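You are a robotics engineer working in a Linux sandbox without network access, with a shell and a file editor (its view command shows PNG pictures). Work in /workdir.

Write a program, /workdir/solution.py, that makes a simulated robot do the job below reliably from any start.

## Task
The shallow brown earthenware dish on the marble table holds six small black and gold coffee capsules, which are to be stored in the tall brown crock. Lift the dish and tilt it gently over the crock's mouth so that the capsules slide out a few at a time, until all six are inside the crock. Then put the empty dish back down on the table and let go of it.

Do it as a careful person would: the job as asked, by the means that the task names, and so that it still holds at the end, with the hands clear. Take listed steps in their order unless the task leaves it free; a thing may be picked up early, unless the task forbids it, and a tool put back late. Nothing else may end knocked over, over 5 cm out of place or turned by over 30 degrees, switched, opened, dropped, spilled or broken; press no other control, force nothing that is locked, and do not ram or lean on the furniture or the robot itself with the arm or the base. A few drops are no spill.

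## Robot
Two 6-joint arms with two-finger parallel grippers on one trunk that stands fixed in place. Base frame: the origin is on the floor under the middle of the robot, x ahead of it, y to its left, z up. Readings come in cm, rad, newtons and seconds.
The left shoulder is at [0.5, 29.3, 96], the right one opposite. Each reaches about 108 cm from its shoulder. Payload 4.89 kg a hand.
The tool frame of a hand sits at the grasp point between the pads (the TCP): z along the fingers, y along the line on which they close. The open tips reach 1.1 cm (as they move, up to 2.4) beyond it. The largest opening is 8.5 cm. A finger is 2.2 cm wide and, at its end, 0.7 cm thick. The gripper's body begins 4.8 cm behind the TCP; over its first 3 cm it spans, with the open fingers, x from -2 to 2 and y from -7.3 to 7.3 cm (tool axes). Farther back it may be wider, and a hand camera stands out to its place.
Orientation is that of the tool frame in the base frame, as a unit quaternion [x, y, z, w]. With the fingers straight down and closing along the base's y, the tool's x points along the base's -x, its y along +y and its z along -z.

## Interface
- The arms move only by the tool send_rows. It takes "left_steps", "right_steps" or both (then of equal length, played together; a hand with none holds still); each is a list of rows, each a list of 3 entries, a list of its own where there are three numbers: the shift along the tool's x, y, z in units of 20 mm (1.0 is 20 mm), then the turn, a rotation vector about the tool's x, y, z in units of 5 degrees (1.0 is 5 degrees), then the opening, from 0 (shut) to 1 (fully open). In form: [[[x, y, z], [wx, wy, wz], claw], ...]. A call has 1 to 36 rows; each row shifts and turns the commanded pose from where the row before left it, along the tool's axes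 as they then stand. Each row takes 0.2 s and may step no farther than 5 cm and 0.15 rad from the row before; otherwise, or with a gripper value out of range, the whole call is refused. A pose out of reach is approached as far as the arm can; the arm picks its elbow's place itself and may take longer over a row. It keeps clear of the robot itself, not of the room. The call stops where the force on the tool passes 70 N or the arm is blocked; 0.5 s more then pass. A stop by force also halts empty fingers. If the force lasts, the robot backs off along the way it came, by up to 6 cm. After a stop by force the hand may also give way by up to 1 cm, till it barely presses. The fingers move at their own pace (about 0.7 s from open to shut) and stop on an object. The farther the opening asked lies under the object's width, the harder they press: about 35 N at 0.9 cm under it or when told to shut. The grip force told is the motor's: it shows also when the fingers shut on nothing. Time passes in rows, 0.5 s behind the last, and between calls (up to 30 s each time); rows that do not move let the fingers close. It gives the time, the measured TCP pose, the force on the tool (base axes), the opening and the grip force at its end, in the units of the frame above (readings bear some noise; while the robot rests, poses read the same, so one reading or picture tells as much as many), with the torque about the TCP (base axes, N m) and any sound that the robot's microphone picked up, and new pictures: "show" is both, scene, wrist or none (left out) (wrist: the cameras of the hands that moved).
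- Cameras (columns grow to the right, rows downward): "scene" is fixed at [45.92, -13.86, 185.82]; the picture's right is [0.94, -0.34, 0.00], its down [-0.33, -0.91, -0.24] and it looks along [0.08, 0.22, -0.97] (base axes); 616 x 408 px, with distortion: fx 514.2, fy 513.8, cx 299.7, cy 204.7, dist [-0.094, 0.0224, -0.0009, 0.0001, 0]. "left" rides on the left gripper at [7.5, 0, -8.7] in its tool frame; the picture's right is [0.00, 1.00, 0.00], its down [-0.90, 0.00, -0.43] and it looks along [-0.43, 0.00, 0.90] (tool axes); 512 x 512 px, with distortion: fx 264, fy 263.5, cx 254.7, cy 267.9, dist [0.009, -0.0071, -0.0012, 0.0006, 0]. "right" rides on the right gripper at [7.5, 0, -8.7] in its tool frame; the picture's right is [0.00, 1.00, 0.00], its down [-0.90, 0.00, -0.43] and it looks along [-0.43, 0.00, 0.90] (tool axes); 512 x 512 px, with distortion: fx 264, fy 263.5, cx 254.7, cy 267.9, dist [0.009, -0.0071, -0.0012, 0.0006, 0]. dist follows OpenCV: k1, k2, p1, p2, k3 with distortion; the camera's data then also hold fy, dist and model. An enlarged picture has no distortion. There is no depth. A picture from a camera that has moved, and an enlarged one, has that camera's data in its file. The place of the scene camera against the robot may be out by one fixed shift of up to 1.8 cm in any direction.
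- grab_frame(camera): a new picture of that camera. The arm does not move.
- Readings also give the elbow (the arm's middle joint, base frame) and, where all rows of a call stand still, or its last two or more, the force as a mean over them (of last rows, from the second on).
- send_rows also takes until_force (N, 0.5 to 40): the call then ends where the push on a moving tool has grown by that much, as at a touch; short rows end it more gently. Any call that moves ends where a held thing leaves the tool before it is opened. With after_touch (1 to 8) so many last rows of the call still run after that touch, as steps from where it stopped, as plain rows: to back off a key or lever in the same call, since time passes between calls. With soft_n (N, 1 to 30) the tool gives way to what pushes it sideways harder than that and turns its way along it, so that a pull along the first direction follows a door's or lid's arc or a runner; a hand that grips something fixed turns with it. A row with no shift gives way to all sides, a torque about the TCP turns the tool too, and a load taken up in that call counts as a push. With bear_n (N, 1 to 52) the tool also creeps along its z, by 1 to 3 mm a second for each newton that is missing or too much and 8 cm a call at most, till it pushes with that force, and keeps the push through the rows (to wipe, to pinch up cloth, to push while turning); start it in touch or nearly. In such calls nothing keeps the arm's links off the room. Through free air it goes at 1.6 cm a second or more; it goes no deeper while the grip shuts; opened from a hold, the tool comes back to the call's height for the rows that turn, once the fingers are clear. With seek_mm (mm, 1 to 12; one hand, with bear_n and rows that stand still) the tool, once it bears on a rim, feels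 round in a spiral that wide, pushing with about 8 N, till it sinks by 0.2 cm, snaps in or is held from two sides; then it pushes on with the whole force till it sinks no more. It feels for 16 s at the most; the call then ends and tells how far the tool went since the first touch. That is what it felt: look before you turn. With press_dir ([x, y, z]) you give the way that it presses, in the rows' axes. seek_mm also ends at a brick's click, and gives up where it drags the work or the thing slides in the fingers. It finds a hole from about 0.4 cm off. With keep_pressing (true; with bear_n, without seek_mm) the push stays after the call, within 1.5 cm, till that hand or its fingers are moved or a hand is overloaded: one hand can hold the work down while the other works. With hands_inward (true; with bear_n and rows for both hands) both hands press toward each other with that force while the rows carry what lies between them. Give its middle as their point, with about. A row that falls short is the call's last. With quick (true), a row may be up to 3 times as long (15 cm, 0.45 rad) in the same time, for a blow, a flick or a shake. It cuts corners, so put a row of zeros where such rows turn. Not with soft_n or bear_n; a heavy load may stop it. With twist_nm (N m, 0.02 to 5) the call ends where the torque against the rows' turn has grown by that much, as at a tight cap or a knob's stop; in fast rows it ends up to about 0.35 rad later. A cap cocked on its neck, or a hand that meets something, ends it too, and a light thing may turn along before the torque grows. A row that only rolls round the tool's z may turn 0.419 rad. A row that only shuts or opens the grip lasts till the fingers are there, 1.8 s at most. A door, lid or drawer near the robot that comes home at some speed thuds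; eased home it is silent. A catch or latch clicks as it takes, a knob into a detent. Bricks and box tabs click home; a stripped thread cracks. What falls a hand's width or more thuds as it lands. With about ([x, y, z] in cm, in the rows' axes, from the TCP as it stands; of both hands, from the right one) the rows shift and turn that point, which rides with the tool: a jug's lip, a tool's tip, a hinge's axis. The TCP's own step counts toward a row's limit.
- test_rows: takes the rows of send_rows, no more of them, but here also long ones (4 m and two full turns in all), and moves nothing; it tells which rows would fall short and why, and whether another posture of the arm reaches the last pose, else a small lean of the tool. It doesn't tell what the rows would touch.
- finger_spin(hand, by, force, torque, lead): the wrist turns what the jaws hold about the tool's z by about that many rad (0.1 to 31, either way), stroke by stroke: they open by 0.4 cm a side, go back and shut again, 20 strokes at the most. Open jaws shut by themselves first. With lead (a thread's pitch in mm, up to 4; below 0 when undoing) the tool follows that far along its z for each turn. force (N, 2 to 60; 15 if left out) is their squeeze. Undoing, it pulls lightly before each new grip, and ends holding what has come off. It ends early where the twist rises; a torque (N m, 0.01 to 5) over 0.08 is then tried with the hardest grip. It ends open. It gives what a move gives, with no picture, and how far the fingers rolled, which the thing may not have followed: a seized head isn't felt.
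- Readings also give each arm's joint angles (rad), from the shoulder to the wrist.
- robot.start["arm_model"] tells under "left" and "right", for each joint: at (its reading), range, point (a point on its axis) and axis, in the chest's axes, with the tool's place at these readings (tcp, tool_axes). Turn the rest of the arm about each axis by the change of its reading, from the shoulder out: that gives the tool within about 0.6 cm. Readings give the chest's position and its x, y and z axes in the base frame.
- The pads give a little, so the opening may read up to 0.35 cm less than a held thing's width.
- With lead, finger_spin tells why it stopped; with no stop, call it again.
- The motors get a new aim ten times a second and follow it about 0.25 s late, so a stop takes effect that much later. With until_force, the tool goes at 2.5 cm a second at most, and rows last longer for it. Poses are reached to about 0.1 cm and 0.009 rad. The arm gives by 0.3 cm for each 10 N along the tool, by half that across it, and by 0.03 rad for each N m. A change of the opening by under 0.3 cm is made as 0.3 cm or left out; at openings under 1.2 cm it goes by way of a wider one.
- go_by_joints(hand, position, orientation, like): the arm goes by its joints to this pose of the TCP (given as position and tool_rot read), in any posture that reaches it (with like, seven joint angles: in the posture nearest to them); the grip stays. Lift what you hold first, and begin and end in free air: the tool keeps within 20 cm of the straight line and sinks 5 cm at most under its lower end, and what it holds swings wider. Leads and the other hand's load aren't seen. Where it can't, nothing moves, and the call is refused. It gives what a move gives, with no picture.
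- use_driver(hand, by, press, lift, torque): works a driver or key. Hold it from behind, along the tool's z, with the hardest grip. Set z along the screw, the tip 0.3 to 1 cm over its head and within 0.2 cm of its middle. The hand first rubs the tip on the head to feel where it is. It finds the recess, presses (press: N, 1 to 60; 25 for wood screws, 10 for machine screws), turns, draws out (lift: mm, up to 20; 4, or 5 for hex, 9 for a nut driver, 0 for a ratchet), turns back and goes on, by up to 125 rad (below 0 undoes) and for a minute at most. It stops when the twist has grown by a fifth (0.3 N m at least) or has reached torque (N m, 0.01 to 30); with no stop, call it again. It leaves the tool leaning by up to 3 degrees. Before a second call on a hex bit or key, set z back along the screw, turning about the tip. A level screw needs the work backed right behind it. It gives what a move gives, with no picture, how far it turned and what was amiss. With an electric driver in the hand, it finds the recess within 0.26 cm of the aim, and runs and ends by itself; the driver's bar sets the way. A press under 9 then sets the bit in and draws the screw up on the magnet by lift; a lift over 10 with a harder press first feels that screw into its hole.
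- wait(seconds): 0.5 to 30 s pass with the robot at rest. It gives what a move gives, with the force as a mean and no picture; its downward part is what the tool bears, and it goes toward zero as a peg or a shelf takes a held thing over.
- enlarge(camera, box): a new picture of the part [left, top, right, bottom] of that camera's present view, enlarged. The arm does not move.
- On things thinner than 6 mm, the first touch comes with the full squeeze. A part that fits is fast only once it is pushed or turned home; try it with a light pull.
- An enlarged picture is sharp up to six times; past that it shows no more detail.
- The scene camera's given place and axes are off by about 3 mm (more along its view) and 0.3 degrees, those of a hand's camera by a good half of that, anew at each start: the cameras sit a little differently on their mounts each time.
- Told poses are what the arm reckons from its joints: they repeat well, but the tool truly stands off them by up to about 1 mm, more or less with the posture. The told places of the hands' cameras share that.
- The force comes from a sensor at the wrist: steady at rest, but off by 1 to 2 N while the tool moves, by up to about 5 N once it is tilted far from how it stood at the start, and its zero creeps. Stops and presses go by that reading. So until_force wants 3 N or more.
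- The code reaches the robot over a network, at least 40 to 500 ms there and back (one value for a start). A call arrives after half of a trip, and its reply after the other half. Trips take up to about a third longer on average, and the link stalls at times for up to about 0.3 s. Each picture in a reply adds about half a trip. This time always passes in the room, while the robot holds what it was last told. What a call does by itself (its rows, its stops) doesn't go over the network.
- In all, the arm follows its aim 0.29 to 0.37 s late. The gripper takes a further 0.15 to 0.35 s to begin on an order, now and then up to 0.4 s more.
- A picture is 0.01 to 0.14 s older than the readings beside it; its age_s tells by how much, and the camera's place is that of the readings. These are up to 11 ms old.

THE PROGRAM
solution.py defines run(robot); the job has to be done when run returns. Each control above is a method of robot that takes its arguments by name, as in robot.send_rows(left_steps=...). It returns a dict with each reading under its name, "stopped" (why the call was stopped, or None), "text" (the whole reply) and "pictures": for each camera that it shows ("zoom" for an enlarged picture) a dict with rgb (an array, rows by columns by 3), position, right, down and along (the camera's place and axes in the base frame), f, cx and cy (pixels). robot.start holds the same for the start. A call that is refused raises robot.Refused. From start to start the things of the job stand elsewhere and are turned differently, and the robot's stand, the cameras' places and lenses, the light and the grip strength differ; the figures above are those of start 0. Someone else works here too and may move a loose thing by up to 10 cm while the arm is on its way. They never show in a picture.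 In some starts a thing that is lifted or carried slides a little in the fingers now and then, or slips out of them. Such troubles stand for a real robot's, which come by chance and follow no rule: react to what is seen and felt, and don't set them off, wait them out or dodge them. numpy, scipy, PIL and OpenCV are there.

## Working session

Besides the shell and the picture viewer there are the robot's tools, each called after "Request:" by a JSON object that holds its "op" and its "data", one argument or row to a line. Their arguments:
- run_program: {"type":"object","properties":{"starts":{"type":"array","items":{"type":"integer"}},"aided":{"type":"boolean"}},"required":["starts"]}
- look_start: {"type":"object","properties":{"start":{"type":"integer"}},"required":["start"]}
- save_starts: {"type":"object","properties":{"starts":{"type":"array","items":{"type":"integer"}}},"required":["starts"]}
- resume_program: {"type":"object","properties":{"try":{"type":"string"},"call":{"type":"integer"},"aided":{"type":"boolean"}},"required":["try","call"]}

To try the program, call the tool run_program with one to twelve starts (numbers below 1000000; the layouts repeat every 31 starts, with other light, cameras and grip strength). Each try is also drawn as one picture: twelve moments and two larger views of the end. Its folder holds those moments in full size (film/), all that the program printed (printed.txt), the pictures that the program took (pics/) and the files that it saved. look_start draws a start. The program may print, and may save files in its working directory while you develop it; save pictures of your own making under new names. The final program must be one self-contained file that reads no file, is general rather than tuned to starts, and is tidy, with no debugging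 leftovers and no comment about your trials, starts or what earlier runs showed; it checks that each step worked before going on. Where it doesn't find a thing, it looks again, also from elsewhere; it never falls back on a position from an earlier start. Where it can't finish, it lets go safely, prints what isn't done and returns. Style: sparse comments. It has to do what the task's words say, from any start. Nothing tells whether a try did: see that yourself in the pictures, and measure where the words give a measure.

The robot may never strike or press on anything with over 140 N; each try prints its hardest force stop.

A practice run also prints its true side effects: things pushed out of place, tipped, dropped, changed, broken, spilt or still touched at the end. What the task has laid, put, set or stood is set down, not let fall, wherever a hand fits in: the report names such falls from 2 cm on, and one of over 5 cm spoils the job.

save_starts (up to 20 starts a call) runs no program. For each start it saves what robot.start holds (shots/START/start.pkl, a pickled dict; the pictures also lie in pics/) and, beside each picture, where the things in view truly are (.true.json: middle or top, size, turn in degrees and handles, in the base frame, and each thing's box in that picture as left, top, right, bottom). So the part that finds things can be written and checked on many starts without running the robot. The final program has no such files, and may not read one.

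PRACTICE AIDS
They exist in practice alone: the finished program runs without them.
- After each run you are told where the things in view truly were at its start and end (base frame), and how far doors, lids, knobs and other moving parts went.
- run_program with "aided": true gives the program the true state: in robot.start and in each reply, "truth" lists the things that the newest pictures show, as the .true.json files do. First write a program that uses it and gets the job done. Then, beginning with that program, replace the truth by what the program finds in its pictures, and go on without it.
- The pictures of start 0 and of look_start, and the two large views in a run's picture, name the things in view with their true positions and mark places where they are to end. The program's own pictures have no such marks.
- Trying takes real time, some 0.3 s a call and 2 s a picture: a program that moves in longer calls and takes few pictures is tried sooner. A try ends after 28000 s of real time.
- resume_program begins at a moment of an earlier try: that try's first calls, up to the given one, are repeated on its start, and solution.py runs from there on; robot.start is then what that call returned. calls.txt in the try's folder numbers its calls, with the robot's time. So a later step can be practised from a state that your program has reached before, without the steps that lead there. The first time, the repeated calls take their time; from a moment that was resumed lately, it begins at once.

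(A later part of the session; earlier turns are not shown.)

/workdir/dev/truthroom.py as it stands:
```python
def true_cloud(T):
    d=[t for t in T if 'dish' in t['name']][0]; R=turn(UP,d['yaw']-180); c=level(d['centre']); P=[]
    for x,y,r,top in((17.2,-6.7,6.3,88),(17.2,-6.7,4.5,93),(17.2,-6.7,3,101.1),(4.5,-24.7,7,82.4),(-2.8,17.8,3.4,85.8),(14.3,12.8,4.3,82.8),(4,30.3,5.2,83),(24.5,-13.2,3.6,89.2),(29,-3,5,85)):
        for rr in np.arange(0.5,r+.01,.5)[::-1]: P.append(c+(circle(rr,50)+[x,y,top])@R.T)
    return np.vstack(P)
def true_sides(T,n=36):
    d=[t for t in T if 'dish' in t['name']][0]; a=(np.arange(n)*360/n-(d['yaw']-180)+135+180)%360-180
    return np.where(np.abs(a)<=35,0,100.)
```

```bash
cd /workdir; ls; ls runs | tail -20; wc -l src/*.py; cat src/a_head.py src/b_vision.py
```

```text
dev
pics
runs
shots
solution.py
src
src_old
start0
014_start16
014_start18
014_start29
014_start44
015_start10
015_start13
015_start29
016_start13
017_start13
018_start13
019_start18
019_start24
019_start3
019_start44
020_start10
020_start14
020_start18
020_start24
020_start3
020_start44
  133 src/a_head.py
  200 src/b_vision.py
  161 src/c_arm.py
  133 src/d_plan.py
  282 src/e_job.py
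  909 total
"""Pour the coffee capsules from the earthenware dish into the crock and put the dish back."""
import itertools

import cv2
import numpy as np
from scipy import ndimage
from scipy.spatial import cKDTree
from scipy.spatial.transform import Rotation

UP = np.array([0.0, 0.0, 1.0])

# Sizes in cm. The dish's frame sits in the middle of its rim, z up and x towards the grip.
TABLE_Z = 74.0
DISH_R, DISH_TOP = 10.65, 5.0
BEND_R, BEND_DEPTH = 10.0, 2.5
DISH_PROFILE = np.array([(0, -4.4), (7.5, -4.4), (10.0, -2.5), (10.75, -0.2), (10.6, 0), (0, 0)])
MOUTH_R, MOUTH_OUTER_R, CROCK_R, CROCK_TOP = 6.9, 7.4, 9.0, 20.3

# The fingers reach past the bend of the wall, which gives a three-point hold.
GRIP_POINT = np.array([9.9, 0.0, -1.5])
GRIP_LEAN = 36
GRIP_OPENING = 0.28

LIP_BACK = 2.0
POUR_GAP = 1.2
CARRY_GAP = 3.0
POUR_STAGES = (20, 35, 45, 55, 62, 69, 76, 83, 90, 97, 105, 90, 112, 90, 112)

ATTEMPTS = 6
EYE_Z, TRAVEL_Z = 133, 110
HEIGHTS = {'dish': TABLE_Z + DISH_TOP, 'crock': TABLE_Z + CROCK_TOP}
LEAST_SCORE = {'dish': 0.2, 'crock': 0.3}

CAMERA_AT = np.array([7.5, 0.0, -8.7])
CAMERA_AXES = np.array([[0, -0.9026, -0.4304], [1, 0, 0], [0, -0.4304, 0.9026]])


class Setback(Exception):
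    """A step went wrong in a way that a fresh attempt can mend."""


class Trouble(Exception):
    """The job cannot be finished."""


# ---------------------------------------------------------------- geometry

def unit(v):
    v = np.asarray(v, float)
    return v / np.linalg.norm(v, axis=-1, keepdims=True)


def level(v):
    return np.asarray(v, float) * [1, 1, 0]


def turn(axis, degrees):
    return Rotation.from_rotvec(np.multiply.outer(np.radians(degrees), axis)).as_matrix()


def pose(position=(0, 0, 0), axes=np.eye(3)):
    position, axes = np.asarray(position, float), np.asarray(axes, float)
    out = np.zeros(np.broadcast_shapes(position.shape[:-1], axes.shape[:-2]) + (4, 4))
    out[..., :3, :3], out[..., :3, 3], out[..., 3, 3] = axes, position, 1
    return out


def place(frame, points):
    return np.asarray(points, float) @ np.swapaxes(frame[..., :3, :3], -1, -2) + frame[..., None, :3, 3]


def between(a, b, share):
    spin = Rotation.from_matrix(b[..., :3, :3] @ np.swapaxes(a[..., :3, :3], -1, -2)).as_rotvec()
    return pose(a[..., :3, 3] * (1 - share) + b[..., :3, 3] * share,
                Rotation.from_rotvec(spin * share).as_matrix() @ a[..., :3, :3])


def apart(a, b):
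    return np.linalg.norm(a[:3, 3] - b[:3, 3]), Rotation.from_matrix(a[:3, :3].T @ b[:3, :3]).magnitude()


def bearing(frame):
    return np.degrees(np.arctan2(frame[..., 1, 0], frame[..., 0, 0]))


def circle(radius, count):
    t = np.linspace(0, 2 * np.pi, count, endpoint=False)
    return np.stack([radius * np.cos(t), radius * np.sin(t), 0 * t], 1)


def gap_to_dish(points):
    q = np.stack([np.hypot(points[..., 0], points[..., 1]), points[..., 2]], -1)[..., None, :] - DISH_PROFILE[:-1]
    edge = np.diff(DISH_PROFILE, axis=0)
    along = np.clip((q * edge).sum(-1) / (edge * edge).sum(-1), 0, 1)
    gap = np.linalg.norm(q - along[..., None] * edge, axis=-1).min(-1)
    inside = (edge[:, 0] * q[..., 1] - edge[:, 1] * q[..., 0] > 0).all(-1)
    return np.where(inside, -gap, gap)


def lip_height(tilt):
    """The lowest height of the pouring lip over the mouth at which the dish stays clear of the crock."""
    mouth = np.vstack([circle(MOUTH_R, 60), circle(MOUTH_OUTER_R, 60)])
    axes, heights = turn([0, 1, 0], tilt), np.arange(9, -3, -0.05)
    centres = np.outer(heights, UP) - [LIP_BACK, 0, 0] - axes[:, 0] * DISH_R
    clear = gap_to_dish((mouth - centres[:, None]) @ axes).min(1) >= POUR_GAP
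    return heights[np.argmin(clear) - 1]


LIP_TILTS = np.arange(0, 131, 10)
LIP_HEIGHTS = np.array([lip_height(t) for t in LIP_TILTS]) + (CARRY_GAP - POUR_GAP) * np.clip(1 - LIP_TILTS / 40, 0, 1)


def pouring(mouth, heading, lip, tilt):
    """The dish's pose when it pours towards `heading` over the rim point that lies `lip` degrees from the grip."""
    at = pose([-LIP_BACK, 0, np.interp(tilt, LIP_TILTS, LIP_HEIGHTS)], turn([0, 1, 0], tilt))
    return pose(mouth, turn(UP, heading)) @ at @ pose([-DISH_R, 0, 0], turn(UP, -np.asarray(lip)))


def grip_frame(side, slant):
    """The tool in the dish's frame; `side` puts the camera left or right, `slant` swings the hand along the rim."""
    upright = np.array([[0, side, 0], [side, 0, 0], [0, 0, -1]], float)
    return pose(GRIP_POINT, turn([0, 1, 0], GRIP_LEAN) @ upright @ turn([0, 1, 0], slant))


def camera_pose(eye, target, above_centre=14):
    """A tool pose that shows the target above the fingers in the hand camera's picture."""
    sight = unit(np.asarray(target) - eye)
    right = unit(np.cross(UP, sight + [0.15, 0, 0]))
    right = unit(right - sight * (right @ sight))
    along = turn(right, -above_centre) @ sight
    axes = Rotation.from_matrix(np.column_stack([right, np.cross(along, right), along]) @ CAMERA_AXES.T).as_matrix()
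    return pose(eye - axes @ CAMERA_AT, axes)


# ---------------------------------------------------------------- vision

def project(cam, points):
    d = np.asarray(points, float) - cam['position']
    depth = d @ cam['along']
    depth = np.where(depth > 1, depth, np.nan)
    x, y = d @ cam['right'] / depth, d @ cam['down'] / depth
    k1, k2, p1, p2, k3 = cam['dist'] if cam.get('dist') is not None else (0,) * 5
    r2 = x * x + y * y
    k = np.where(r2 < 2.5, 1 + r2 * (k1 + r2 * (k2 + r2 * k3)), np.nan)
    u = x * k + 2 * p1 * x * y + p2 * (r2 + 2 * x * x)
    v = y * k + p1 * (r2 + 2 * y * y) + 2 * p2 * x * y
    return np.nan_to_num(np.stack([cam['cx'] + cam['f'] * u, cam['cy'] + cam.get('fy', cam['f']) * v], -1), nan=-1e4)


def sample(image, uv):
    uv = uv.astype(np.float32)
    return cv2.remap(image, uv[..., 0], uv[..., 1], cv2.INTER_LINEAR,
                     borderMode=cv2.BORDER_CONSTANT, borderValue=(np.nan,) * 4)


def blur(image, sigma):
    return cv2.GaussianBlur(image.astype(np.float32), (0, 0), sigma)


def tone(cam, sigma=0.8):
    """Log brightness per colour, NaN where the camera's own fingers are."""
    image = np.log(blur(cam['rgb'], sigma) + 20)
    if 'fingers' in cam:
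        image[cam['fingers']] = np.nan
    return image


def finger_mask(cam, width):
    d, top = 11 * width, 281 + 0.24 * width ** 2
    half = np.array([(d - 6, 428), (d - 6, top), (d + 24, top), (d + 50, top + 45), (d + 110, top + 55),
                     (260, top + 140 - 4 * width), (260, 520)])
    outline = np.vstack([half, half[::-1] * [-1, 1]]) + [cam['cx'], 0]
    return cv2.fillPoly(np.zeros(cam['rgb'].shape[:2], np.uint8), [outline.astype(np.int32)], 1) > 0


def find_round(cam, kind, around, span):
    """The best place for the dish's rim or the crock's mouth within `span` of `around`, and its score."""
    cell, radius = 0.35, DISH_R if kind == 'dish' else MOUTH_R
    s = np.arange(-span - radius - 2, span + radius + 2, cell)
    grid = around + np.stack([*np.meshgrid(s, s), np.zeros((len(s), len(s)))], -1)
    top = sample(tone(cam), project(cam, grid))
    slope = np.gradient(top, axis=1) + 1j * np.gradient(top, axis=0)
    edges = np.nan_to_num((slope * slope).mean(-1))
    edges /= np.abs(edges) + 0.06 ** 2
    k = np.arange(-int(radius / cell) - 6, int(radius / cell) + 7) * cell
    offset = k[None] + 1j * k[:, None]
    r = np.abs(offset) + 1e-6

    def band(at, width):
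        weights = np.exp(-((r - at) / width) ** 2)
        return weights / weights.sum()

    def total(image, kernel):
        return cv2.filter2D(np.nan_to_num(image).astype(np.float32), -1, kernel.astype(np.float32),
                            borderType=cv2.BORDER_CONSTANT)

    def mean(image, kernel):
        return total(image, kernel) / np.maximum(total(np.isfinite(grey), kernel), 0.3)

    grey = top.mean(-1)
    brown = np.clip(np.minimum(top[..., 0] - top[..., 2], 2 * (top[..., 0] - top[..., 1])) / 0.2, 0, 1)
    if kind == 'dish':
        # The inner ring is taken off so that the rings of a woven mat do not count.
        ring = band(radius, 0.35) - 0.5 * band(radius - 1.7, 0.6)
        spots = mean(grey, band(0, 4)) - grey > 0.5
        looks = mean(brown, band(8.5, 1.2)) ** 2 * (0.6 + 0.4 * np.clip(mean(spots, band(3, 4)) / 0.04, 0, 1))
    else:
        ring = band(radius, 0.35)
        darker = np.clip((mean(grey, band(7.8, 0.5)) - mean(grey, band(5.8, 0.6))) / 0.6, 0, 1)
        looks = darker * np.clip(mean(brown, band(8, 0.6)) * 1.4 - 0.2, 0, 1)
    ring = ring * (offset / r) ** 2
    score = (total(edges.real, ring.real) + total(edges.imag, ring.imag)) * looks
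    score[np.linalg.norm(grid - around, axis=-1) > span] = 0
    best = np.unravel_index(score.argmax(), score.shape)
    return grid[best], float(score[best])


def outline(kind, eye):
    """Rings along which the dish or the crock's mouth shows edges when seen from `eye`, with a weight per point."""
    out = circle(1, 96)
    if kind == 'crock':
        return MOUTH_R * out[None], np.full((1, 96), 1 / 96)
    bend = BEND_R * out - BEND_DEPTH * UP
    wall_seen = np.clip((unit(eye - bend) * unit(out - 0.31 * UP)).sum(1) / 0.2, 0, 1)
    weights = np.stack([np.ones(96), wall_seen])
    return np.stack([DISH_R * out, bend]), weights / weights.sum()


def fit_outline(cam, kind, frame, spread, joint=np.eye(4)):
    """Moves a frame by about `spread` (cm, degrees; in the joint's axes) till the outline lies on the picture's edges.

    Gives the new frame, its support from the edges, and the support that the old one had.
    """
    rng = np.random.default_rng(0)
    spread, rest = np.asarray(spread, float), np.linalg.inv(joint) @ frame

    def moved(x):
        return joint @ pose(x[..., :3], Rotation.from_rotvec(x[..., 3:], degrees=True).as_matrix()) @ rest

    def support(x):
        uv = project(cam, place(moved(x), rings.reshape(-1, 3))).reshape(len(x), *rings.shape[:2], 2)
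        t = unit(np.roll(uv, -1, 2) - np.roll(uv, 1, 2) + 1e-9)[:, weights > 0]
        uv = uv[:, weights > 0]
        dx, dy = sample(gx, uv), sample(gy, uv)
        across, along = dx * t[..., 1:] - dy * t[..., :1], dx * t[..., :1] + dy * t[..., 1:]
        if kind == 'crock':
            across = np.maximum(-across, 0)
        edge = np.maximum(np.linalg.norm(across, axis=-1) - np.linalg.norm(along, axis=-1), 0)
        return np.nan_to_num(edge / (edge + 0.05), nan=0.2) @ weights[weights > 0]

    x, cloud = np.zeros(6), rng.normal(size=(1500, 6)) * spread
    for sigma in (2.5, 1.5, 0.9):
        gx, gy = np.gradient(tone(cam, sigma) * sigma, axis=(1, 0))
        for _ in range(4):
            rings, weights = outline(kind, place(np.linalg.inv(moved(x)), [cam['position']])[0])
            score = support(cloud) - 0.004 * ((cloud / (spread + 1e-9)) ** 2).sum(1)
            elite = cloud[np.argsort(-score)[:30]]
            x = elite[:8].mean(0)
            step = (elite[rng.integers(30, size=300)] - elite[rng.integers(30, size=300)]) * 0.5
            cloud = elite[rng.integers(30, size=300)] + step + rng.normal(size=(300, 6)) * spread * 0.02 * sigma
            cloud[:30] = elite
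    return (moved(x), *support(np.stack([x, 0 * x])))


def locate(cam, kind, around, span):
    """The middle of the dish's rim or of the crock's mouth, or None where the picture does not show it."""
    rough, score = find_round(cam, kind, around, span)
    if score < LEAST_SCORE[kind]:
        return None
    frame, support, _ = fit_outline(cam, kind, pose(rough), [0.5, 0.5, 0, 0, 0, 0])
    return frame[:3, 3] if support > 0.4 else None


def holds_capsules(cam, dish):
    """Black and gold both make sharp edges that are darker in blue than the dish, which glare and shade do not."""
    blue = tone(cam, 1.2)[..., 2]
    rim = project(cam, place(dish, circle(DISH_R - 1.2, 48))).astype(np.int32)
    inside = cv2.fillPoly(np.zeros(blue.shape, np.uint8), [rim], 1) * np.isfinite(blue)
    inside = cv2.erode(inside, np.ones((5, 5))) > 0
    if not inside.any():
        return False
    slope = np.hypot(*np.gradient(np.minimum(blue, np.percentile(blue[inside], 30))))
    return (slope[inside] > 0.1).sum() * np.linalg.norm(dish[:3, 3] - cam['position']) / cam['f'] > 15


def shows_strays(before, after, centre, mouth):
    """Whether a dark spot has turned up near the crock, outside its mouth and the dish."""
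    def disc(middle, radius):
        edge = project(after, middle + circle(radius, 48)).astype(np.int32)
        return cv2.fillPoly(np.zeros(after['rgb'].shape[:2], np.uint8), [edge], 1) > 0

    darker = (tone(before, 1.5) - tone(after, 1.5))[..., 2]
    spots = (darker - np.median(darker) > 0.5) & disc(level(mouth) + TABLE_Z * UP, 28)
    spots &= ~disc(centre, DISH_R + 3) & ~disc(mouth, MOUTH_R + 2.5)
    return ndimage.binary_erosion(spots, np.ones((5, 5))).any()


def standing_things(views):
    """Points of whatever stands above the table, matched between three views by sweeping level planes."""
    def detail(cam):
        image = tone(dict(rgb=cam['rgb']), 0.7)
        image -= blur(image, 4)
        image[cam['fingers']] = np.nan
        return image

    def energy(image):
        return blur(np.einsum('ijk,ijk->ij', image, image), 2.5)

    first, images = views[0], [detail(cam) for cam in views]
    base = images[0][:380]
    pixels = np.stack(np.meshgrid(np.arange(base.shape[1]), np.arange(base.shape[0])), -1).astype(np.float32)
    lens = np.array([[first['f'], 0, first['cx']], [0, first['fy'], first['cy']], [0, 0, 1]])
    xy = cv2.undistortPoints(pixels.reshape(-1, 1, 2), lens, np.array(first['dist'], float)).reshape(pixels.shape)
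    rays = xy[..., :1] * first['right'] + xy[..., 1:] * first['down'] + first['along']
    rays /= np.maximum(-rays[..., 2:], 0.2)
    above = first['position'][2] - TABLE_Z
    drops = 1 / np.linspace(1 / (above + 80), 1 / (above - 31), 90)
    texture, costs = energy(base) + 0.002, []
    for drop in drops:
        points = first['position'] + rays * drop
        others = [sample(image, project(cam, points)) for cam, image in zip(views[1:], images[1:])]
        misfits = [(energy(base - other) + 0.002) / (texture + energy(other)) for other in others]
        costs.append(np.nan_to_num(np.maximum(*misfits), nan=1))
    costs = np.array(costs)
    best, drop = costs.min(0), drops[costs.argmin(0)]
    sure = (drop < above - 2.5) & (best < 0.5) & (costs[drops > above - 1.5].min(0) > best + 0.35)

    # Chance matches make only small patches.
    sights = (rays * drop[..., None])[sure][::3]
    areas = 3 * (sights @ first['along'] / first['f']) ** 2
    cloud = cKDTree(sights * [1, 1, 1.6])
    patches = np.array([areas[near].sum() for near in cloud.query_ball_point(cloud.data, 4.0)])
    return first['position'] + sights[patches > 5.5]
```

```bash
cd /workdir; cat src/c_arm.py src/d_plan.py
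```

```text
# ---------------------------------------------------------------- arms

class Arm:
    # Spheres round the nearly shut gripper and its camera: x, y, z in the tool frame, and radius.
    HAND = np.array([(0, 0, -1, 1.8), (0, 3, -3, 1.7), (0, -3, -3, 1.7), (0, 5, -6.2, 1.8), (0, -5, -6.2, 1.8),
                     (0, 1.6, -7.3, 2.3), (0, -1.6, -7.3, 2.3), (7.9, 0, -9.7, 2), (-4, 0, -10, 2.7),
                     (0, 0, -12, 4), (0, 0, -16, 4.2), (0, 0, -20, 4.3), (0, 0, -25, 5)])

    def __init__(self, robot, name):
        self.robot, self.name, self.claw = robot, name, 1.0
        model = robot.start['arm_model'][name]
        chest = pose(robot.start['chest position'], np.transpose(robot.start['chest axes']))
        self.used = [i for i, axis in enumerate(model['axis']) if np.linalg.norm(axis) > 0.5]
        self.zero, self.limits = np.array(model['at'])[self.used], np.array(model['range'])[self.used]
        self.points = place(chest, np.array(model['point'])[self.used])
        self.axes = unit(np.array(model['axis'])[self.used]) @ chest[:3, :3].T
        self.tool_zero = chest @ pose(model['tcp'], np.transpose(model['tool_axes']))
        self.base = self.points[0]
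        self.read(robot.start)
        self.posture = 1
        self.posture = np.sign(self.inverse(self.joints[None], self.tool[None])[2][0])

    def read(self, reply):
        def get(key):
            return np.array(reply[f'{self.name}_{key}'], float)
        self.tool = pose(get('position'), Rotation.from_quat(get('tool_rot')).as_matrix())
        self.joints, self.width = get('joint angles')[self.used], float(get('grip_width'))

    def forward(self, joints):
        frame, points, axes = pose(np.zeros((len(joints), 3))), [], []
        for j in range(6):
            points.append(place(frame, self.points[j:j + 1])[:, 0])
            axes.append(frame[:, :3, :3] @ self.axes[j])
            spin = turn(self.axes[j], np.degrees(joints[:, j] - self.zero[j]))
            frame = frame @ pose(self.points[j] - spin @ self.points[j], spin)
        return frame @ self.tool_zero, np.stack(points, 1), np.stack(axes, 1)

    def inverse(self, joints, goal):
        """Joint angles for a batch of poses, the miss in cm, and the signed distance from a singular posture."""
        for last in (False, False, False, False, True):
            tool, points, axes = self.forward(joints)
            miss = np.hstack([(goal - tool)[:, :3, 3] / 30,
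                              Rotation.from_matrix(goal[:, :3, :3] @ tool[:, :3, :3].transpose(0, 2, 1)).as_rotvec()])
            jac = np.concatenate([np.cross(axes, tool[:, None, :3, 3] - points) / 30, axes], 2)
            square = jac @ jac.transpose(0, 2, 1) + 1e-4 * np.eye(6)
            if last:
                ease = np.sqrt(np.linalg.eigvalsh(square)[:, 0]) * np.sign(np.linalg.det(jac))
                return joints, 30 * np.linalg.norm(miss, axis=1), ease * self.posture
            step = np.linalg.solve(square, jac @ miss[..., None])[..., 0]
            joints = joints + step / np.maximum(1, np.abs(step).max(1, keepdims=True) / 0.5)

    def reaches(self, goal):
        joints = self.joints[None]
        for share in np.linspace(0.2, 1, 5):
            joints, miss, ease = self.inverse(joints, between(self.tool, goal, share)[None])
        return miss[0] < 0.5 and ease[0] > 0.15

    @classmethod
    def hand(cls, tools):
        return np.concatenate([place(tools, cls.HAND[:, :3]), np.tile(cls.HAND[:, 3:], (len(tools), 1, 1))], 2)

    def spheres(self, joints):
        """Spheres (x, y, z, radius) round the hand, the wrist and the two long links."""
        tool, p, axes = self.forward(joints)
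        centre = place(tool, [(0, 0, -24.2)])[:, 0]
        elbow = p[:, 2] + axes[:, 2] * ((p[:, 3] - p[:, 2]) * axes[:, 2]).sum(1, keepdims=True)

        def rod(a, b, shares, radius):
            return np.stack([np.column_stack([a + (b - a) * s, np.full(len(a), radius)]) for s in shares], 1)
        wrist = np.concatenate([rod(p[:, 3], p[:, 4], (-0.15, 0.5, 1), 4.6), rod(p[:, 4], centre, (-0.2, 0.5), 4.6)], 1)
        links = np.concatenate([rod(elbow, p[:, 3], np.linspace(0, 0.85, 7), 4.5),
                                rod(p[:, 1], p[:, 2], np.linspace(0, 1, 7), 5.8)], 1)
        return self.hand(tool), wrist, links

    def rows(self, poses):
        steps = [np.linalg.inv(a) @ b for a, b in zip([self.tool] + list(poses), poses)]
        return [[(s[:3, 3] / 2).tolist(), (Rotation.from_matrix(s[:3, :3]).as_rotvec(degrees=True) / 5).tolist(),
                 self.claw] for s in steps]

    def follow(self, way, step=3.0, swing=0.1, **options):
        """Moves through the poses in rows of at most `step` cm and `swing` rad; tells whether it got to the end."""
        poses = []
        for a, b in zip([self.tool] + list(way), way):
            shift, spin = apart(a, b)
            count = max(1, int(np.ceil(max(shift / step, spin / swing) - 0.15)))
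            poses += [between(a, b, k / count) for k in range(1, count + 1)]
        calls = -(-len(poses) // 36)
        for part in np.array_split(np.array(poses), calls):
            reply = self.robot.send_rows(**{f'{self.name}_steps': self.rows(part)}, **options)
            self.read(reply)
            shift, spin = apart(self.tool, part[-1])
            if reply['stopped'] or shift > 0.7 or spin > 0.05:
                return False
        return True

    def set_claw(self, claw):
        self.claw = claw
        self.read(self.robot.send_rows(**{f'{self.name}_steps': [[[0, 0, 0], [0, 0, 0], claw]] * 6}))

    def rest(self, seconds=0.5):
        self.read(self.robot.wait(seconds=seconds))

    def picture(self):
        cam = dict(self.robot.grab_frame(camera=self.name)['pictures'][self.name])
        cam['fingers'] = finger_mask(cam, self.width)
        return cam



class Grip:
    """Keeps track of how the dish sits in the fingers; `hold` is the tool's pose in the dish's frame."""

    def __init__(self, arm, planned):
        self.arm, self.hold, self.width, self.support = arm, planned, arm.width, 0
        self.refit(self.inner() * (arm.width / 2 - 0.35) - self.pinch()[1], [0, 0.15, 0.2, 3, 3, 4], 0)
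        self.first_hold, self.first_width = self.hold, self.width

    def dish(self):
        return self.arm.tool @ np.linalg.inv(self.hold)

    def inner(self):
        """The sign of the tool's y that points into the dish."""
        return np.sign(np.linalg.inv(self.hold)[1, 3])

    def pinch(self):
        """The rim's point between the fingers, in the tool's frame."""
        rim = place(np.linalg.inv(self.hold), circle(DISH_R, 720))
        return rim[np.argmin(np.abs(rim[:, 0]) + (np.linalg.norm(rim, axis=1) > 8))]

    def refit(self, shift, spread, least_gain):
        """The rim goes along with the inner pad by `shift`; beyond that the dish can do little but turn about it."""
        cam, tool = self.arm.picture(), self.arm.tool @ pose([0, shift, 0])
        old, joint = tool @ np.linalg.inv(self.hold), tool @ pose(self.pinch())
        new, support, before = fit_outline(cam, 'dish', old, spread, joint)
        if support < 0.8 * self.support:
            wider = fit_outline(cam, 'dish', old, [0, 0.1, 0.8, 10, 6, 4], joint)
            if wider[1] > support + 0.01:
                new, support = wider[:2]
        self.hold = np.linalg.inv(new if support >= before + least_gain else old) @ self.arm.tool
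        self.width, self.support = self.arm.width, support

    def update(self):
        """Tells whether the dish is still between the fingers, and if so brings the hold up to date."""
        if self.arm.width < 0.25:
            self.arm.rest()
        if self.arm.width < 0.25:
            return False
        change = self.arm.width - self.width
        doubt = np.clip(abs(change) - 0.06, 0, 0.4) * np.array([0, 0.2, 2.5, 15, 8, 5])
        self.refit(self.inner() * change / 2, doubt + [0, 0.03, 0, 2.5, 2, 1.5], 0.01)
        return True

    def has_slipped(self):
        shift, spin = apart(self.hold, self.first_hold)
        return shift > 0.9 or spin > 0.16 or not 0.55 < self.width < self.first_width + 0.3

    def landing(self, spot):
        """The tool's pose for the dish on this spot; the hand leans only a little to make up for a sag."""
        spin = apart(self.hold, self.first_hold)[1]
        return spot @ between(self.first_hold, self.hold, 0.2 / max(spin, 0.2))

# ---------------------------------------------------------------- planning

class Room:
    """Distances to the things on the table, each seen point standing for a post down to the table."""
    ORIGIN, SHAPE = np.array([0, -100, TABLE_Z]), (150, 200, 56)

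    def __init__(self, points, centre, mouth):
        on_dish = (np.linalg.norm(level(points - centre), axis=1) < DISH_R + 3) & (points[:, 2] < centre[2] + 3)
        on_crock = np.linalg.norm(level(points - mouth), axis=1) < CROCK_R + 3
        cells = np.round(points[~on_dish & ~on_crock] - self.ORIGIN).astype(int)
        cells = cells[((cells[:, :2] >= 0) & (cells[:, :2] < self.SHAPE[:2])).all(1)]
        tops = np.zeros(self.SHAPE[:2])
        np.maximum.at(tops, (cells[:, 0], cells[:, 1]), cells[:, 2])

        # A tall glass vessel may show only its neck, so it is taken to widen below.
        off = np.hypot(*np.mgrid[-4:5, -4:5])
        tops = np.maximum(tops, ndimage.grey_dilation(tops * (tops > 15), footprint=off <= 4, structure=-3 * off))
        solid = (np.arange(self.SHAPE[2]) <= tops[..., None]) & (tops[..., None] > 0)
        self.field = ndimage.distance_transform_edt(~solid) if solid.any() else np.full(self.SHAPE, 99.0)

    def gap(self, spheres):
        at = np.moveaxis(spheres[..., :3] - self.ORIGIN, -1, 0)
        return (ndimage.map_coordinates(self.field, at, order=1, mode='nearest') - spheres[..., 3]).min(-1)


def gap_to_crock(spheres, mouth):
    d = spheres[..., :3] - mouth
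    radius = np.interp(d[..., 2], [-6, 0], [CROCK_R, MOUTH_OUTER_R + 0.5])
    out = np.maximum(np.hypot(d[..., 0], d[..., 1]) - radius, 0)
    return (np.hypot(out, np.maximum(d[..., 2], 0)) - spheres[..., 3]).min(-1)


def gap_between(a, b):
    return (np.linalg.norm(a[:, :, None, :3] - b[:, None, :, :3], axis=-1)
            - a[:, :, None, 3] - b[:, None, :, 3]).min((1, 2))


def short_of(value, wanted, least):
    """No cost above `wanted`, a cost of 1 at `least`, and a prohibitive one below that."""
    return np.clip((wanted - value) / (wanted - least), 0, None) ** 2 + 100 * (value < least)


def judge(arm, joints, way, room, mouth, holds=None):
    """Follows a batch of tool paths with the arm's model; gives the last joint angles and each path's cost."""
    worst = np.zeros((7, len(joints)))
    alive = np.arange(len(joints))
    joints = joints.copy()
    for tools in way:
        q, miss, ease = arm.inverse(joints[alive], tools[alive])
        hand, wrist, links = arm.spheres(q)
        limbs = np.concatenate([wrist, links], 1)
        near, load, rim_cost = np.concatenate([hand, wrist], 1), hand[:, :10], 0 * miss
        if holds is not None:
            rim = place(tools[alive] @ np.linalg.inv(holds[alive]), circle(DISH_R - 2, 8) - 2 * UP)
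            rim = np.concatenate([rim, np.full(rim.shape[:2] + (1,), 2.5)], 2)
            load, rim_cost = np.concatenate([load, rim], 1), 6 * short_of(room.gap(rim), 4, -3)
        margin = np.minimum(q - arm.limits[:, 0], arm.limits[:, 1] - q).min(1)
        lowest = (limbs[..., 2] - limbs[..., 3] + 99 * (limbs[..., 0] < 35)).min(1) - TABLE_Z
        costs = [100 * (miss > 0.5) + 4 * short_of(ease, 0.27, 0.09) + 2 * short_of(margin, 0.35, 0.08),
                 14 * short_of(room.gap(hand), 4.5, -1.5) + 6 * short_of(gap_to_crock(hand, mouth), 4.5, 0.5),
                 6 * short_of(np.minimum(room.gap(limbs), gap_to_crock(limbs, mouth)), 10, 2),
                 3 * short_of(lowest, 30, 4),
                 3 * short_of(np.minimum(gap_between(load, links), gap_between(wrist[:, 2:], links[:, 7:])), 7, 1.5),
                 3 * short_of((near[..., 0] - near[..., 3]).min(1), 24, 12),
                 rim_cost]
        worst[:, alive] = np.maximum(worst[:, alive], costs)
        joints[alive] = q
        alive = alive[worst[:, alive].max(0) < 100]
        if not len(alive):
            break
    return joints, worst.sum(0)


def aside(dish, mouth, distance):
    """The dish drawn a little towards the hand and the crock, where there is room."""
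    return pose(distance * unit(level(dish[..., :3, 0]) + unit(level(mouth - dish[..., :3, 3])))) @ dish


def raised(dish, mouth):
    return pose((mouth[2] + LIP_HEIGHTS[0] - HEIGHTS['dish']) * UP) @ aside(dish, mouth, 2)


def backed(tool, distance, rise=0.0):
    return pose(rise * UP) @ tool @ pose([0, 0, -distance])


def overhead(a, b):
    """A way from one tool pose to another that passes above everything on the table."""
    way = np.array([between(a, b, share) for share in (0.2, 0.4, 0.6, 0.8, 1)])
    way[:-1, ..., 2, 3] = np.maximum(way[:-1, ..., 2, 3], TRAVEL_Z)
    return list(way)


def judge_pours(arm, joints, start, holds, room, mouth):
    """The best way to pour for each of a batch of holds: its cost, heading and lip."""
    lips, swings = np.array(list(itertools.product((90, 120, *range(135, 226, 15), 240, 270), range(-150, 151, 15)))).T
    which = np.repeat(np.arange(len(joints)), len(lips))
    lips, swings, start, holds = np.tile(lips, len(joints)), np.tile(swings, len(joints)), start[which], holds[which]
    headings = bearing(start) + swings + lips
    way = [between(start, pouring(mouth, headings, lips, 0), s) for s in (0.25, 0.5, 0.75)]
    way += [pouring(mouth, headings, lips, tilt) for tilt in np.linspace(0, max(POUR_STAGES), 9)]
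    way += [backed(way[-1], 0, 3)]
    cost = judge(arm, joints[which], [dish @ holds for dish in way], room, mouth, holds)[1]

    # Pouring to one side of the grip makes the dish swing between the fingers.
    cost = (cost + 0.3 * (swings / 90) ** 2 + 8 * np.sin(np.radians(lips)) ** 2).reshape(len(joints), -1)
    best = np.arange(len(joints)) * cost.shape[1] + cost.argmin(1)
    return cost.min(1), headings[best], lips[best]


def plan_grip(arms, centre, mouth, room, failed_sides):
    """The arm, the dish's frame and the hold with which the whole job goes best."""
    options = np.array(list(itertools.product(range(0, 360, 5), (-1, 1), range(-20, 21, 10))))
    dishes = pose(centre, turn(UP, options[:, 0]))
    holds = np.array([grip_frame(side, slant) for _, side, slant in options])
    grips, found = dishes @ holds, []
    dislike = 0.5 * (options[:, 2] / 20) ** 2 + sum(3 * (dishes[:, :3, 0] @ side > 0.98) for side in failed_sides)
    free = room.gap(Arm.hand(grips)) > -1.5
    dishes, holds, grips, dislike = dishes[free], holds[free], grips[free], dislike[free]
    for arm in arms if free.any() else []:
        *approach, hover = overhead(arm.tool, backed(grips, 8, 18))
        joints, cost = judge(arm, np.tile(arm.joints, (len(grips), 1)), approach, room, mouth)
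        way = [hover, backed(grips, 8), backed(grips, 3), grips, backed(grips, 0, 8), raised(dishes, mouth) @ holds]
        joints, more = judge(arm, joints, way, room, mouth)
        cost = 100 * (cost >= 100) + more + dislike
        few = [i for i in np.argsort(cost)[:72:2] if cost[i] < 100]
        if few:
            pours = judge_pours(arm, joints[few], raised(dishes[few], mouth), holds[few], room, mouth)[0]
            found += [(cost[i] + pour, arm, dishes[i], holds[i]) for i, pour in zip(few, pours) if pour < 100]
    if not found:
        raise Setback('no side of the dish has room for a hand')
    return min(found, key=lambda plan: plan[0])[1:]
```

```bash
cd /workdir; cat src/e_job.py; cat dev/mk.sh; ls dev
```

```text
# ---------------------------------------------------------------- the job

class Job:
    def __init__(self, robot):
        self.robot = robot
        self.arms = [Arm(robot, 'left'), Arm(robot, 'right')]
        self.arm = self.grip = self.room = self.home = self.first_scene = None
        self.places, self.failed_sides, self.trail = {}, [], []

    def other(self):
        return self.arms[self.arm is self.arms[0]]

    def park(self, arm):
        """Takes an arm out of the way, with its camera on the table."""
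        spot = camera_pose([26, np.sign(arm.base[1]) * 56, 142], [80, 0, 90], 0)
        arm.claw = 1.0
        if apart(arm.tool, spot)[0] > 1:
            arm.follow(overhead(arm.tool, spot), step=4)

    def use(self, arm):
        self.arm = arm
        self.park(self.other())

    # ------------------------------------------------------------ looking

    def scene(self):
        return self.robot.grab_frame(camera='scene')['pictures']['scene']

    def clear_scene(self):
        for arm in self.arms:
            self.park(arm)
        return self.scene()

    def ahead(self, target):
        return unit(unit(level(target - self.arm.base)) + [1, 0, 0])

    def look(self, target, back):
        """A picture of the target from above and `back` cm short of it, or from as near to there as the arm gets."""
        self.use(min(self.arms, key=lambda arm: np.linalg.norm(arm.base - target) - 20 * (arm is self.arm)))
        spots = [camera_pose(level(target - (back + more) * self.ahead(target)) + EYE_Z * UP, target)
                 for more in range(0, 41, 4)]
        self.arm.claw = 1.0
        self.arm.follow(overhead(self.arm.tool, next(filter(self.arm.reaches, spots), spots[-1])), step=4)
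        return self.arm.picture()

    def overviews(self):
        yield self.first_scene
        yield self.clear_scene()
        for y, x in itertools.product((22, -22), (62, 92)):
            yield self.look(np.array([x, y, TABLE_Z]), 20)

    def guesses(self, kind):
        if kind in self.places:
            yield self.places[kind]
        for cam in self.overviews():
            rough, score = find_round(cam, kind, np.array([70, 0, HEIGHTS[kind]]), 60)
            if score > LEAST_SCORE[kind]:
                yield rough

    def search(self, kind, back):
        """Finds the dish or the crock and gives the close picture that confirms its place."""
        for rough in self.guesses(kind):
            view = self.look(rough, back)
            found = locate(view, kind, rough, 14)
            if found is not None:
                self.places[kind] = found
                return view
        raise Trouble(f'the {kind} was not found')

    def survey(self, view):
        """Adds two views to that of the dish, finds the crock and maps what else stands about."""
        views, centre = [view], self.places['dish']
        for side in (7, -7):
            offset = side * np.cross(UP, self.ahead(centre)) - 10 * self.ahead(centre)
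            if not self.arm.follow([camera_pose(view['position'] + offset, centre)], step=4):
                raise Setback('the camera could not be brought over the table')
            views.append(self.arm.picture())
        self.search('crock', 4)
        self.room = Room(standing_things(views), centre, self.places['crock'])

    def crock_has_moved(self):
        mouth = self.places['crock']
        seen = locate(self.scene(), 'crock', mouth, 12)
        if seen is None:
            seen = locate(self.other().picture(), 'crock', mouth, 12)
            return seen is not None and np.linalg.norm(seen - mouth) > 2.2

        # The scene camera is a little out of true, so it is best compared with itself.
        earlier = locate(self.first_scene, 'crock', mouth, 12)
        if earlier is not None and np.linalg.norm(earlier - mouth) < 3:
            return np.linalg.norm(seen - earlier) > 1.2
        return np.linalg.norm(seen - mouth) > 3.2

    # ------------------------------------------------------------ handling

    def entry(self, tool):
        """The way onto the rim, nearer the dish's middle at first so that the inner finger clears it."""
        inward = pose(-0.45 * self.home[:3, 0])
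        return [backed(tool, 8), inward @ backed(tool, 5), inward @ backed(tool, 2.8), tool]

    def take(self):
        centre, mouth = self.places['dish'], self.places['crock']
        arm, self.home, hold = plan_grip(self.arms, centre, mouth, self.room, self.failed_sides)
        self.use(arm)
        arm.claw = GRIP_OPENING
        if not (arm.follow(overhead(arm.tool, backed(self.home @ hold, 8, 18)))
                and arm.follow([backed(self.home @ hold, 8)], step=0.5, until_force=6)):
            self.failed_sides.append(self.home[:3, 0])
            arm.follow([backed(arm.tool, 0, 18)])
            raise Setback('the hand was stopped on its way to the dish')
        seen = locate(arm.picture(), 'dish', centre, 12)
        if seen is None or np.linalg.norm(seen - centre) > 1.5:
            arm.follow([backed(arm.tool, 0, 18)])
            raise Setback('the dish is no longer where it was seen')
        self.home[:3, 3] = seen
        if arm.follow(self.entry(self.home @ hold), step=0.5, until_force=6):
            arm.set_claw(0.0)
            if 0.55 < arm.width < 1.7:
                self.grip = Grip(arm, hold)
                dish = self.grip.dish()
                self.home = pose(level(dish[:3, 3]) + seen[2] * UP, turn(UP, bearing(dish)))
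                return
        self.failed_sides.append(self.home[:3, 0])
        self.let_go()
        raise Setback('the fingers did not get onto the rim')

    def let_go(self):
        arm, self.grip, self.trail = self.arm, None, []
        if arm.claw == 0:
            arm.set_claw(max(GRIP_OPENING, (arm.width + 1.2) / 8.5))
        arm.follow(self.entry(arm.tool)[-2::-1], step=0.5, until_force=8)
        arm.follow([backed(arm.tool, 0, 18)])

    def watch_dish(self):
        if not self.grip.update():
            self.let_go()
            raise Setback('the dish has slipped out of the fingers')

    def carry(self, way, force):
        """Takes the dish through these poses and notes the hand's trail; tells whether it got to the end."""
        way = [dish @ self.grip.hold for dish in way]
        done = self.arm.follow(way, step=0.5, swing=0.03, until_force=force)
        nearest = np.argmin([np.dot(apart(self.arm.tool, tool), [1, 20]) for tool in way])
        self.trail += way[:nearest + done]
        self.watch_dish()
        return done

    def lift(self, wary):
        top = raised(self.home, self.places['crock'])
        for share, force in ((0.13, 15), (0.55, 6), (1, 6)):
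            done = self.carry([between(self.home, top, share)], force)
            self.trail = []
            if wary and self.grip.has_slipped():
                raise Setback('the dish has slipped in the fingers')
            if not done:
                raise Setback('the dish caught on something')
        self.trail = [self.arm.tool]

    def bring_over(self, wary):
        """Carries the dish to the crock's mouth and gives the heading and the lip to pour with."""
        mouth = self.places['crock']
        top = raised(self.home, mouth)
        cost, heading, lip = np.ravel(
            judge_pours(self.arm, self.arm.joints[None], top[None], self.grip.hold[None], self.room, mouth))
        if cost >= 100:
            self.failed_sides.append(self.home[:3, 0])
            raise Setback('the arm cannot pour with this hold')
        way = [between(top, pouring(mouth, heading, lip, 0), share) for share in np.linspace(0, 1, 13)]
        for part in (way[1:7], way[7:]):
            if not self.carry(part, 6):
                raise Setback('the dish met something on its way to the crock')
            if wary and self.grip.has_slipped():
                raise Setback('the dish has slipped in the fingers')
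            if wary and self.crock_has_moved():
                raise Setback('the crock has been moved')
        return heading, lip

    def pour(self, heading, lip):
        rise = 0
        for goal in POUR_STAGES:
            while not self.tilt(self.places['crock'] + rise * UP, heading, lip, goal):
                rise += 0.8
                if rise > 2.5:
                    raise Setback('the dish cannot be tilted any farther')
                self.arm.follow([backed(self.arm.tool, 0, 0.8)], step=0.4)
            if goal > 100:
                self.arm.rest(1)
                if not holds_capsules(self.arm.picture(), self.grip.dish()):
                    return

    def tilt(self, mouth, heading, lip, goal):
        axes = self.grip.dish()[:3, :3]
        now = np.degrees(np.arccos(min(1, axes[2, 2])))
        if now > 30:
            # Turning the hand against a swing would only feed it, so the dish pours the way that it hangs.
            heading, lip = np.degrees(np.arctan2([axes[1, 2], -axes[2, 1]], [axes[0, 2], -axes[2, 0]]))
        tilts = np.linspace(now, goal, int(abs(goal - now)) + 2)[1:]
        return self.carry([pouring(mouth, heading, lip, tilt) for tilt in tilts], 4)

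    def retrace(self):
        """Takes the hand back along its trail, as much higher as the dish needs to clear the crock."""
        way, self.trail = np.array([self.arm.tool] + self.trail[::-3] + self.trail[:1]), []
        hull = np.vstack([circle(radius, 36) + z * UP for radius, z in DISH_PROFILE])
        for part in np.array_split(way, -(-len(way) // 12)):
            self.watch_dish()
            lowest = place(part @ np.linalg.inv(self.grip.hold), hull)[..., 2].min(1)
            part[:, 2, 3] += np.maximum(self.places['crock'][2] + 2.5 - lowest, 0)
            if not (self.arm.follow(part, step=1.2, swing=0.06) or self.arm.follow(part[-1:], step=0.6, swing=0.03)):
                raise Trouble('the arm cannot bring the dish back from the crock, so it is still in the hand')

    def put_back(self):
        if len(self.trail) > 1:
            self.retrace()
        for distance in (0, 1.2, -1, 2.5):
            if self.set_down(aside(self.home, self.places['crock'], distance)):
                self.let_go()
                return
            self.arm.follow([backed(self.arm.tool, 0, 3)], step=0.5)
        raise Trouble('the dish could not be set down, so it is still in the hand')

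    def set_down(self, spot):
        """Lowers the dish onto the spot and tells whether it stands there."""
        def height():
            return (place(self.grip.dish(), [GRIP_POINT]) - place(spot, [GRIP_POINT]))[0, 2]

        top = raised(spot, self.places['crock'])
        for stop in (between(spot, top, 0.55), between(spot, top, 0.13)):
            if height() > stop[2, 3] - spot[2, 3] + 1:
                self.watch_dish()
                if not self.arm.follow([self.grip.landing(stop)], step=0.5, swing=0.03, until_force=5):
                    break
        self.watch_dish()

        # A dish that sags touches down with its far side first and needs a firmer push to lie flat.
        for force in (4, 8, 12):
            if height() > 8:
                break
            self.arm.follow([backed(self.grip.landing(spot), 0, -1.5)], step=0.25, swing=0.02, until_force=force)
            if height() < 0.7:
                return True
        return False

    def release_safely(self):
        try:
            if self.grip:
                self.put_back()
        except (Setback, self.robot.Refused) as setback:
            print(f'While putting the dish back: {setback}.')

    def do(self):
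        self.first_scene = self.clear_scene()
        for left in range(ATTEMPTS, -1, -1):
            view = self.search('dish', 18)
            if not holds_capsules(view, pose(self.places['dish'])):
                break
            if not left:
                raise Trouble('capsules are still in the dish')
            try:
                self.survey(view)
                self.take()
                self.lift(wary=left > 2)
                self.pour(*self.bring_over(wary=left > 2))
            except (Setback, self.robot.Refused) as setback:
                print(f'Starting over: {setback}.')
            self.release_safely()
            if self.grip:
                raise Trouble('the dish is still in the hand')
        last_scene = self.clear_scene()
        if self.room is None:
            raise Trouble('no capsules were seen in the dish')
        if shows_strays(self.first_scene, last_scene, self.places['dish'], self.places['crock']):
            raise Trouble('the dish is empty and put back, but a capsule may have fallen beside the crock')


def run(robot):
    try:
        Job(robot).do()
        print('Done: the capsules are poured into the crock and the empty dish is back on the table.')
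    except (Trouble, robot.Refused) as trouble:
        print(f'Not done: {trouble}.')
cd /workdir; cat src/a_head.py src/b_vision.py src/c_arm.py src/d_plan.py src/e_job.py dev/truthroom.py dev/hooks.py $@ > solution.py
a.png
b.png
base.py
clouds.pkl
data.py
e1.py
e2.py
e3.py
e4.py
go.sh
hooks.py
kin.py
m0.png
m12.png
m24.png
meas.py
mk.sh
mont.py
pourgeo.py
stereo.py
summ.py
t.py
t1.py
t10.py
t11.py
t12.py
t13.py
t14.py
t15.py
t16.py
t17.py
t18.py
t19.py
t19a.py
t2.py
t20.py
t21.py
t22.py
t23.py
t24.py
t25.py
t26.py
t27.py
t3.py
t3b.py
t4.py
t5.py
t6.py
t7.py
t8.py
t8b.py
t9.py
truthroom.py
vis.py
wsum.py
```

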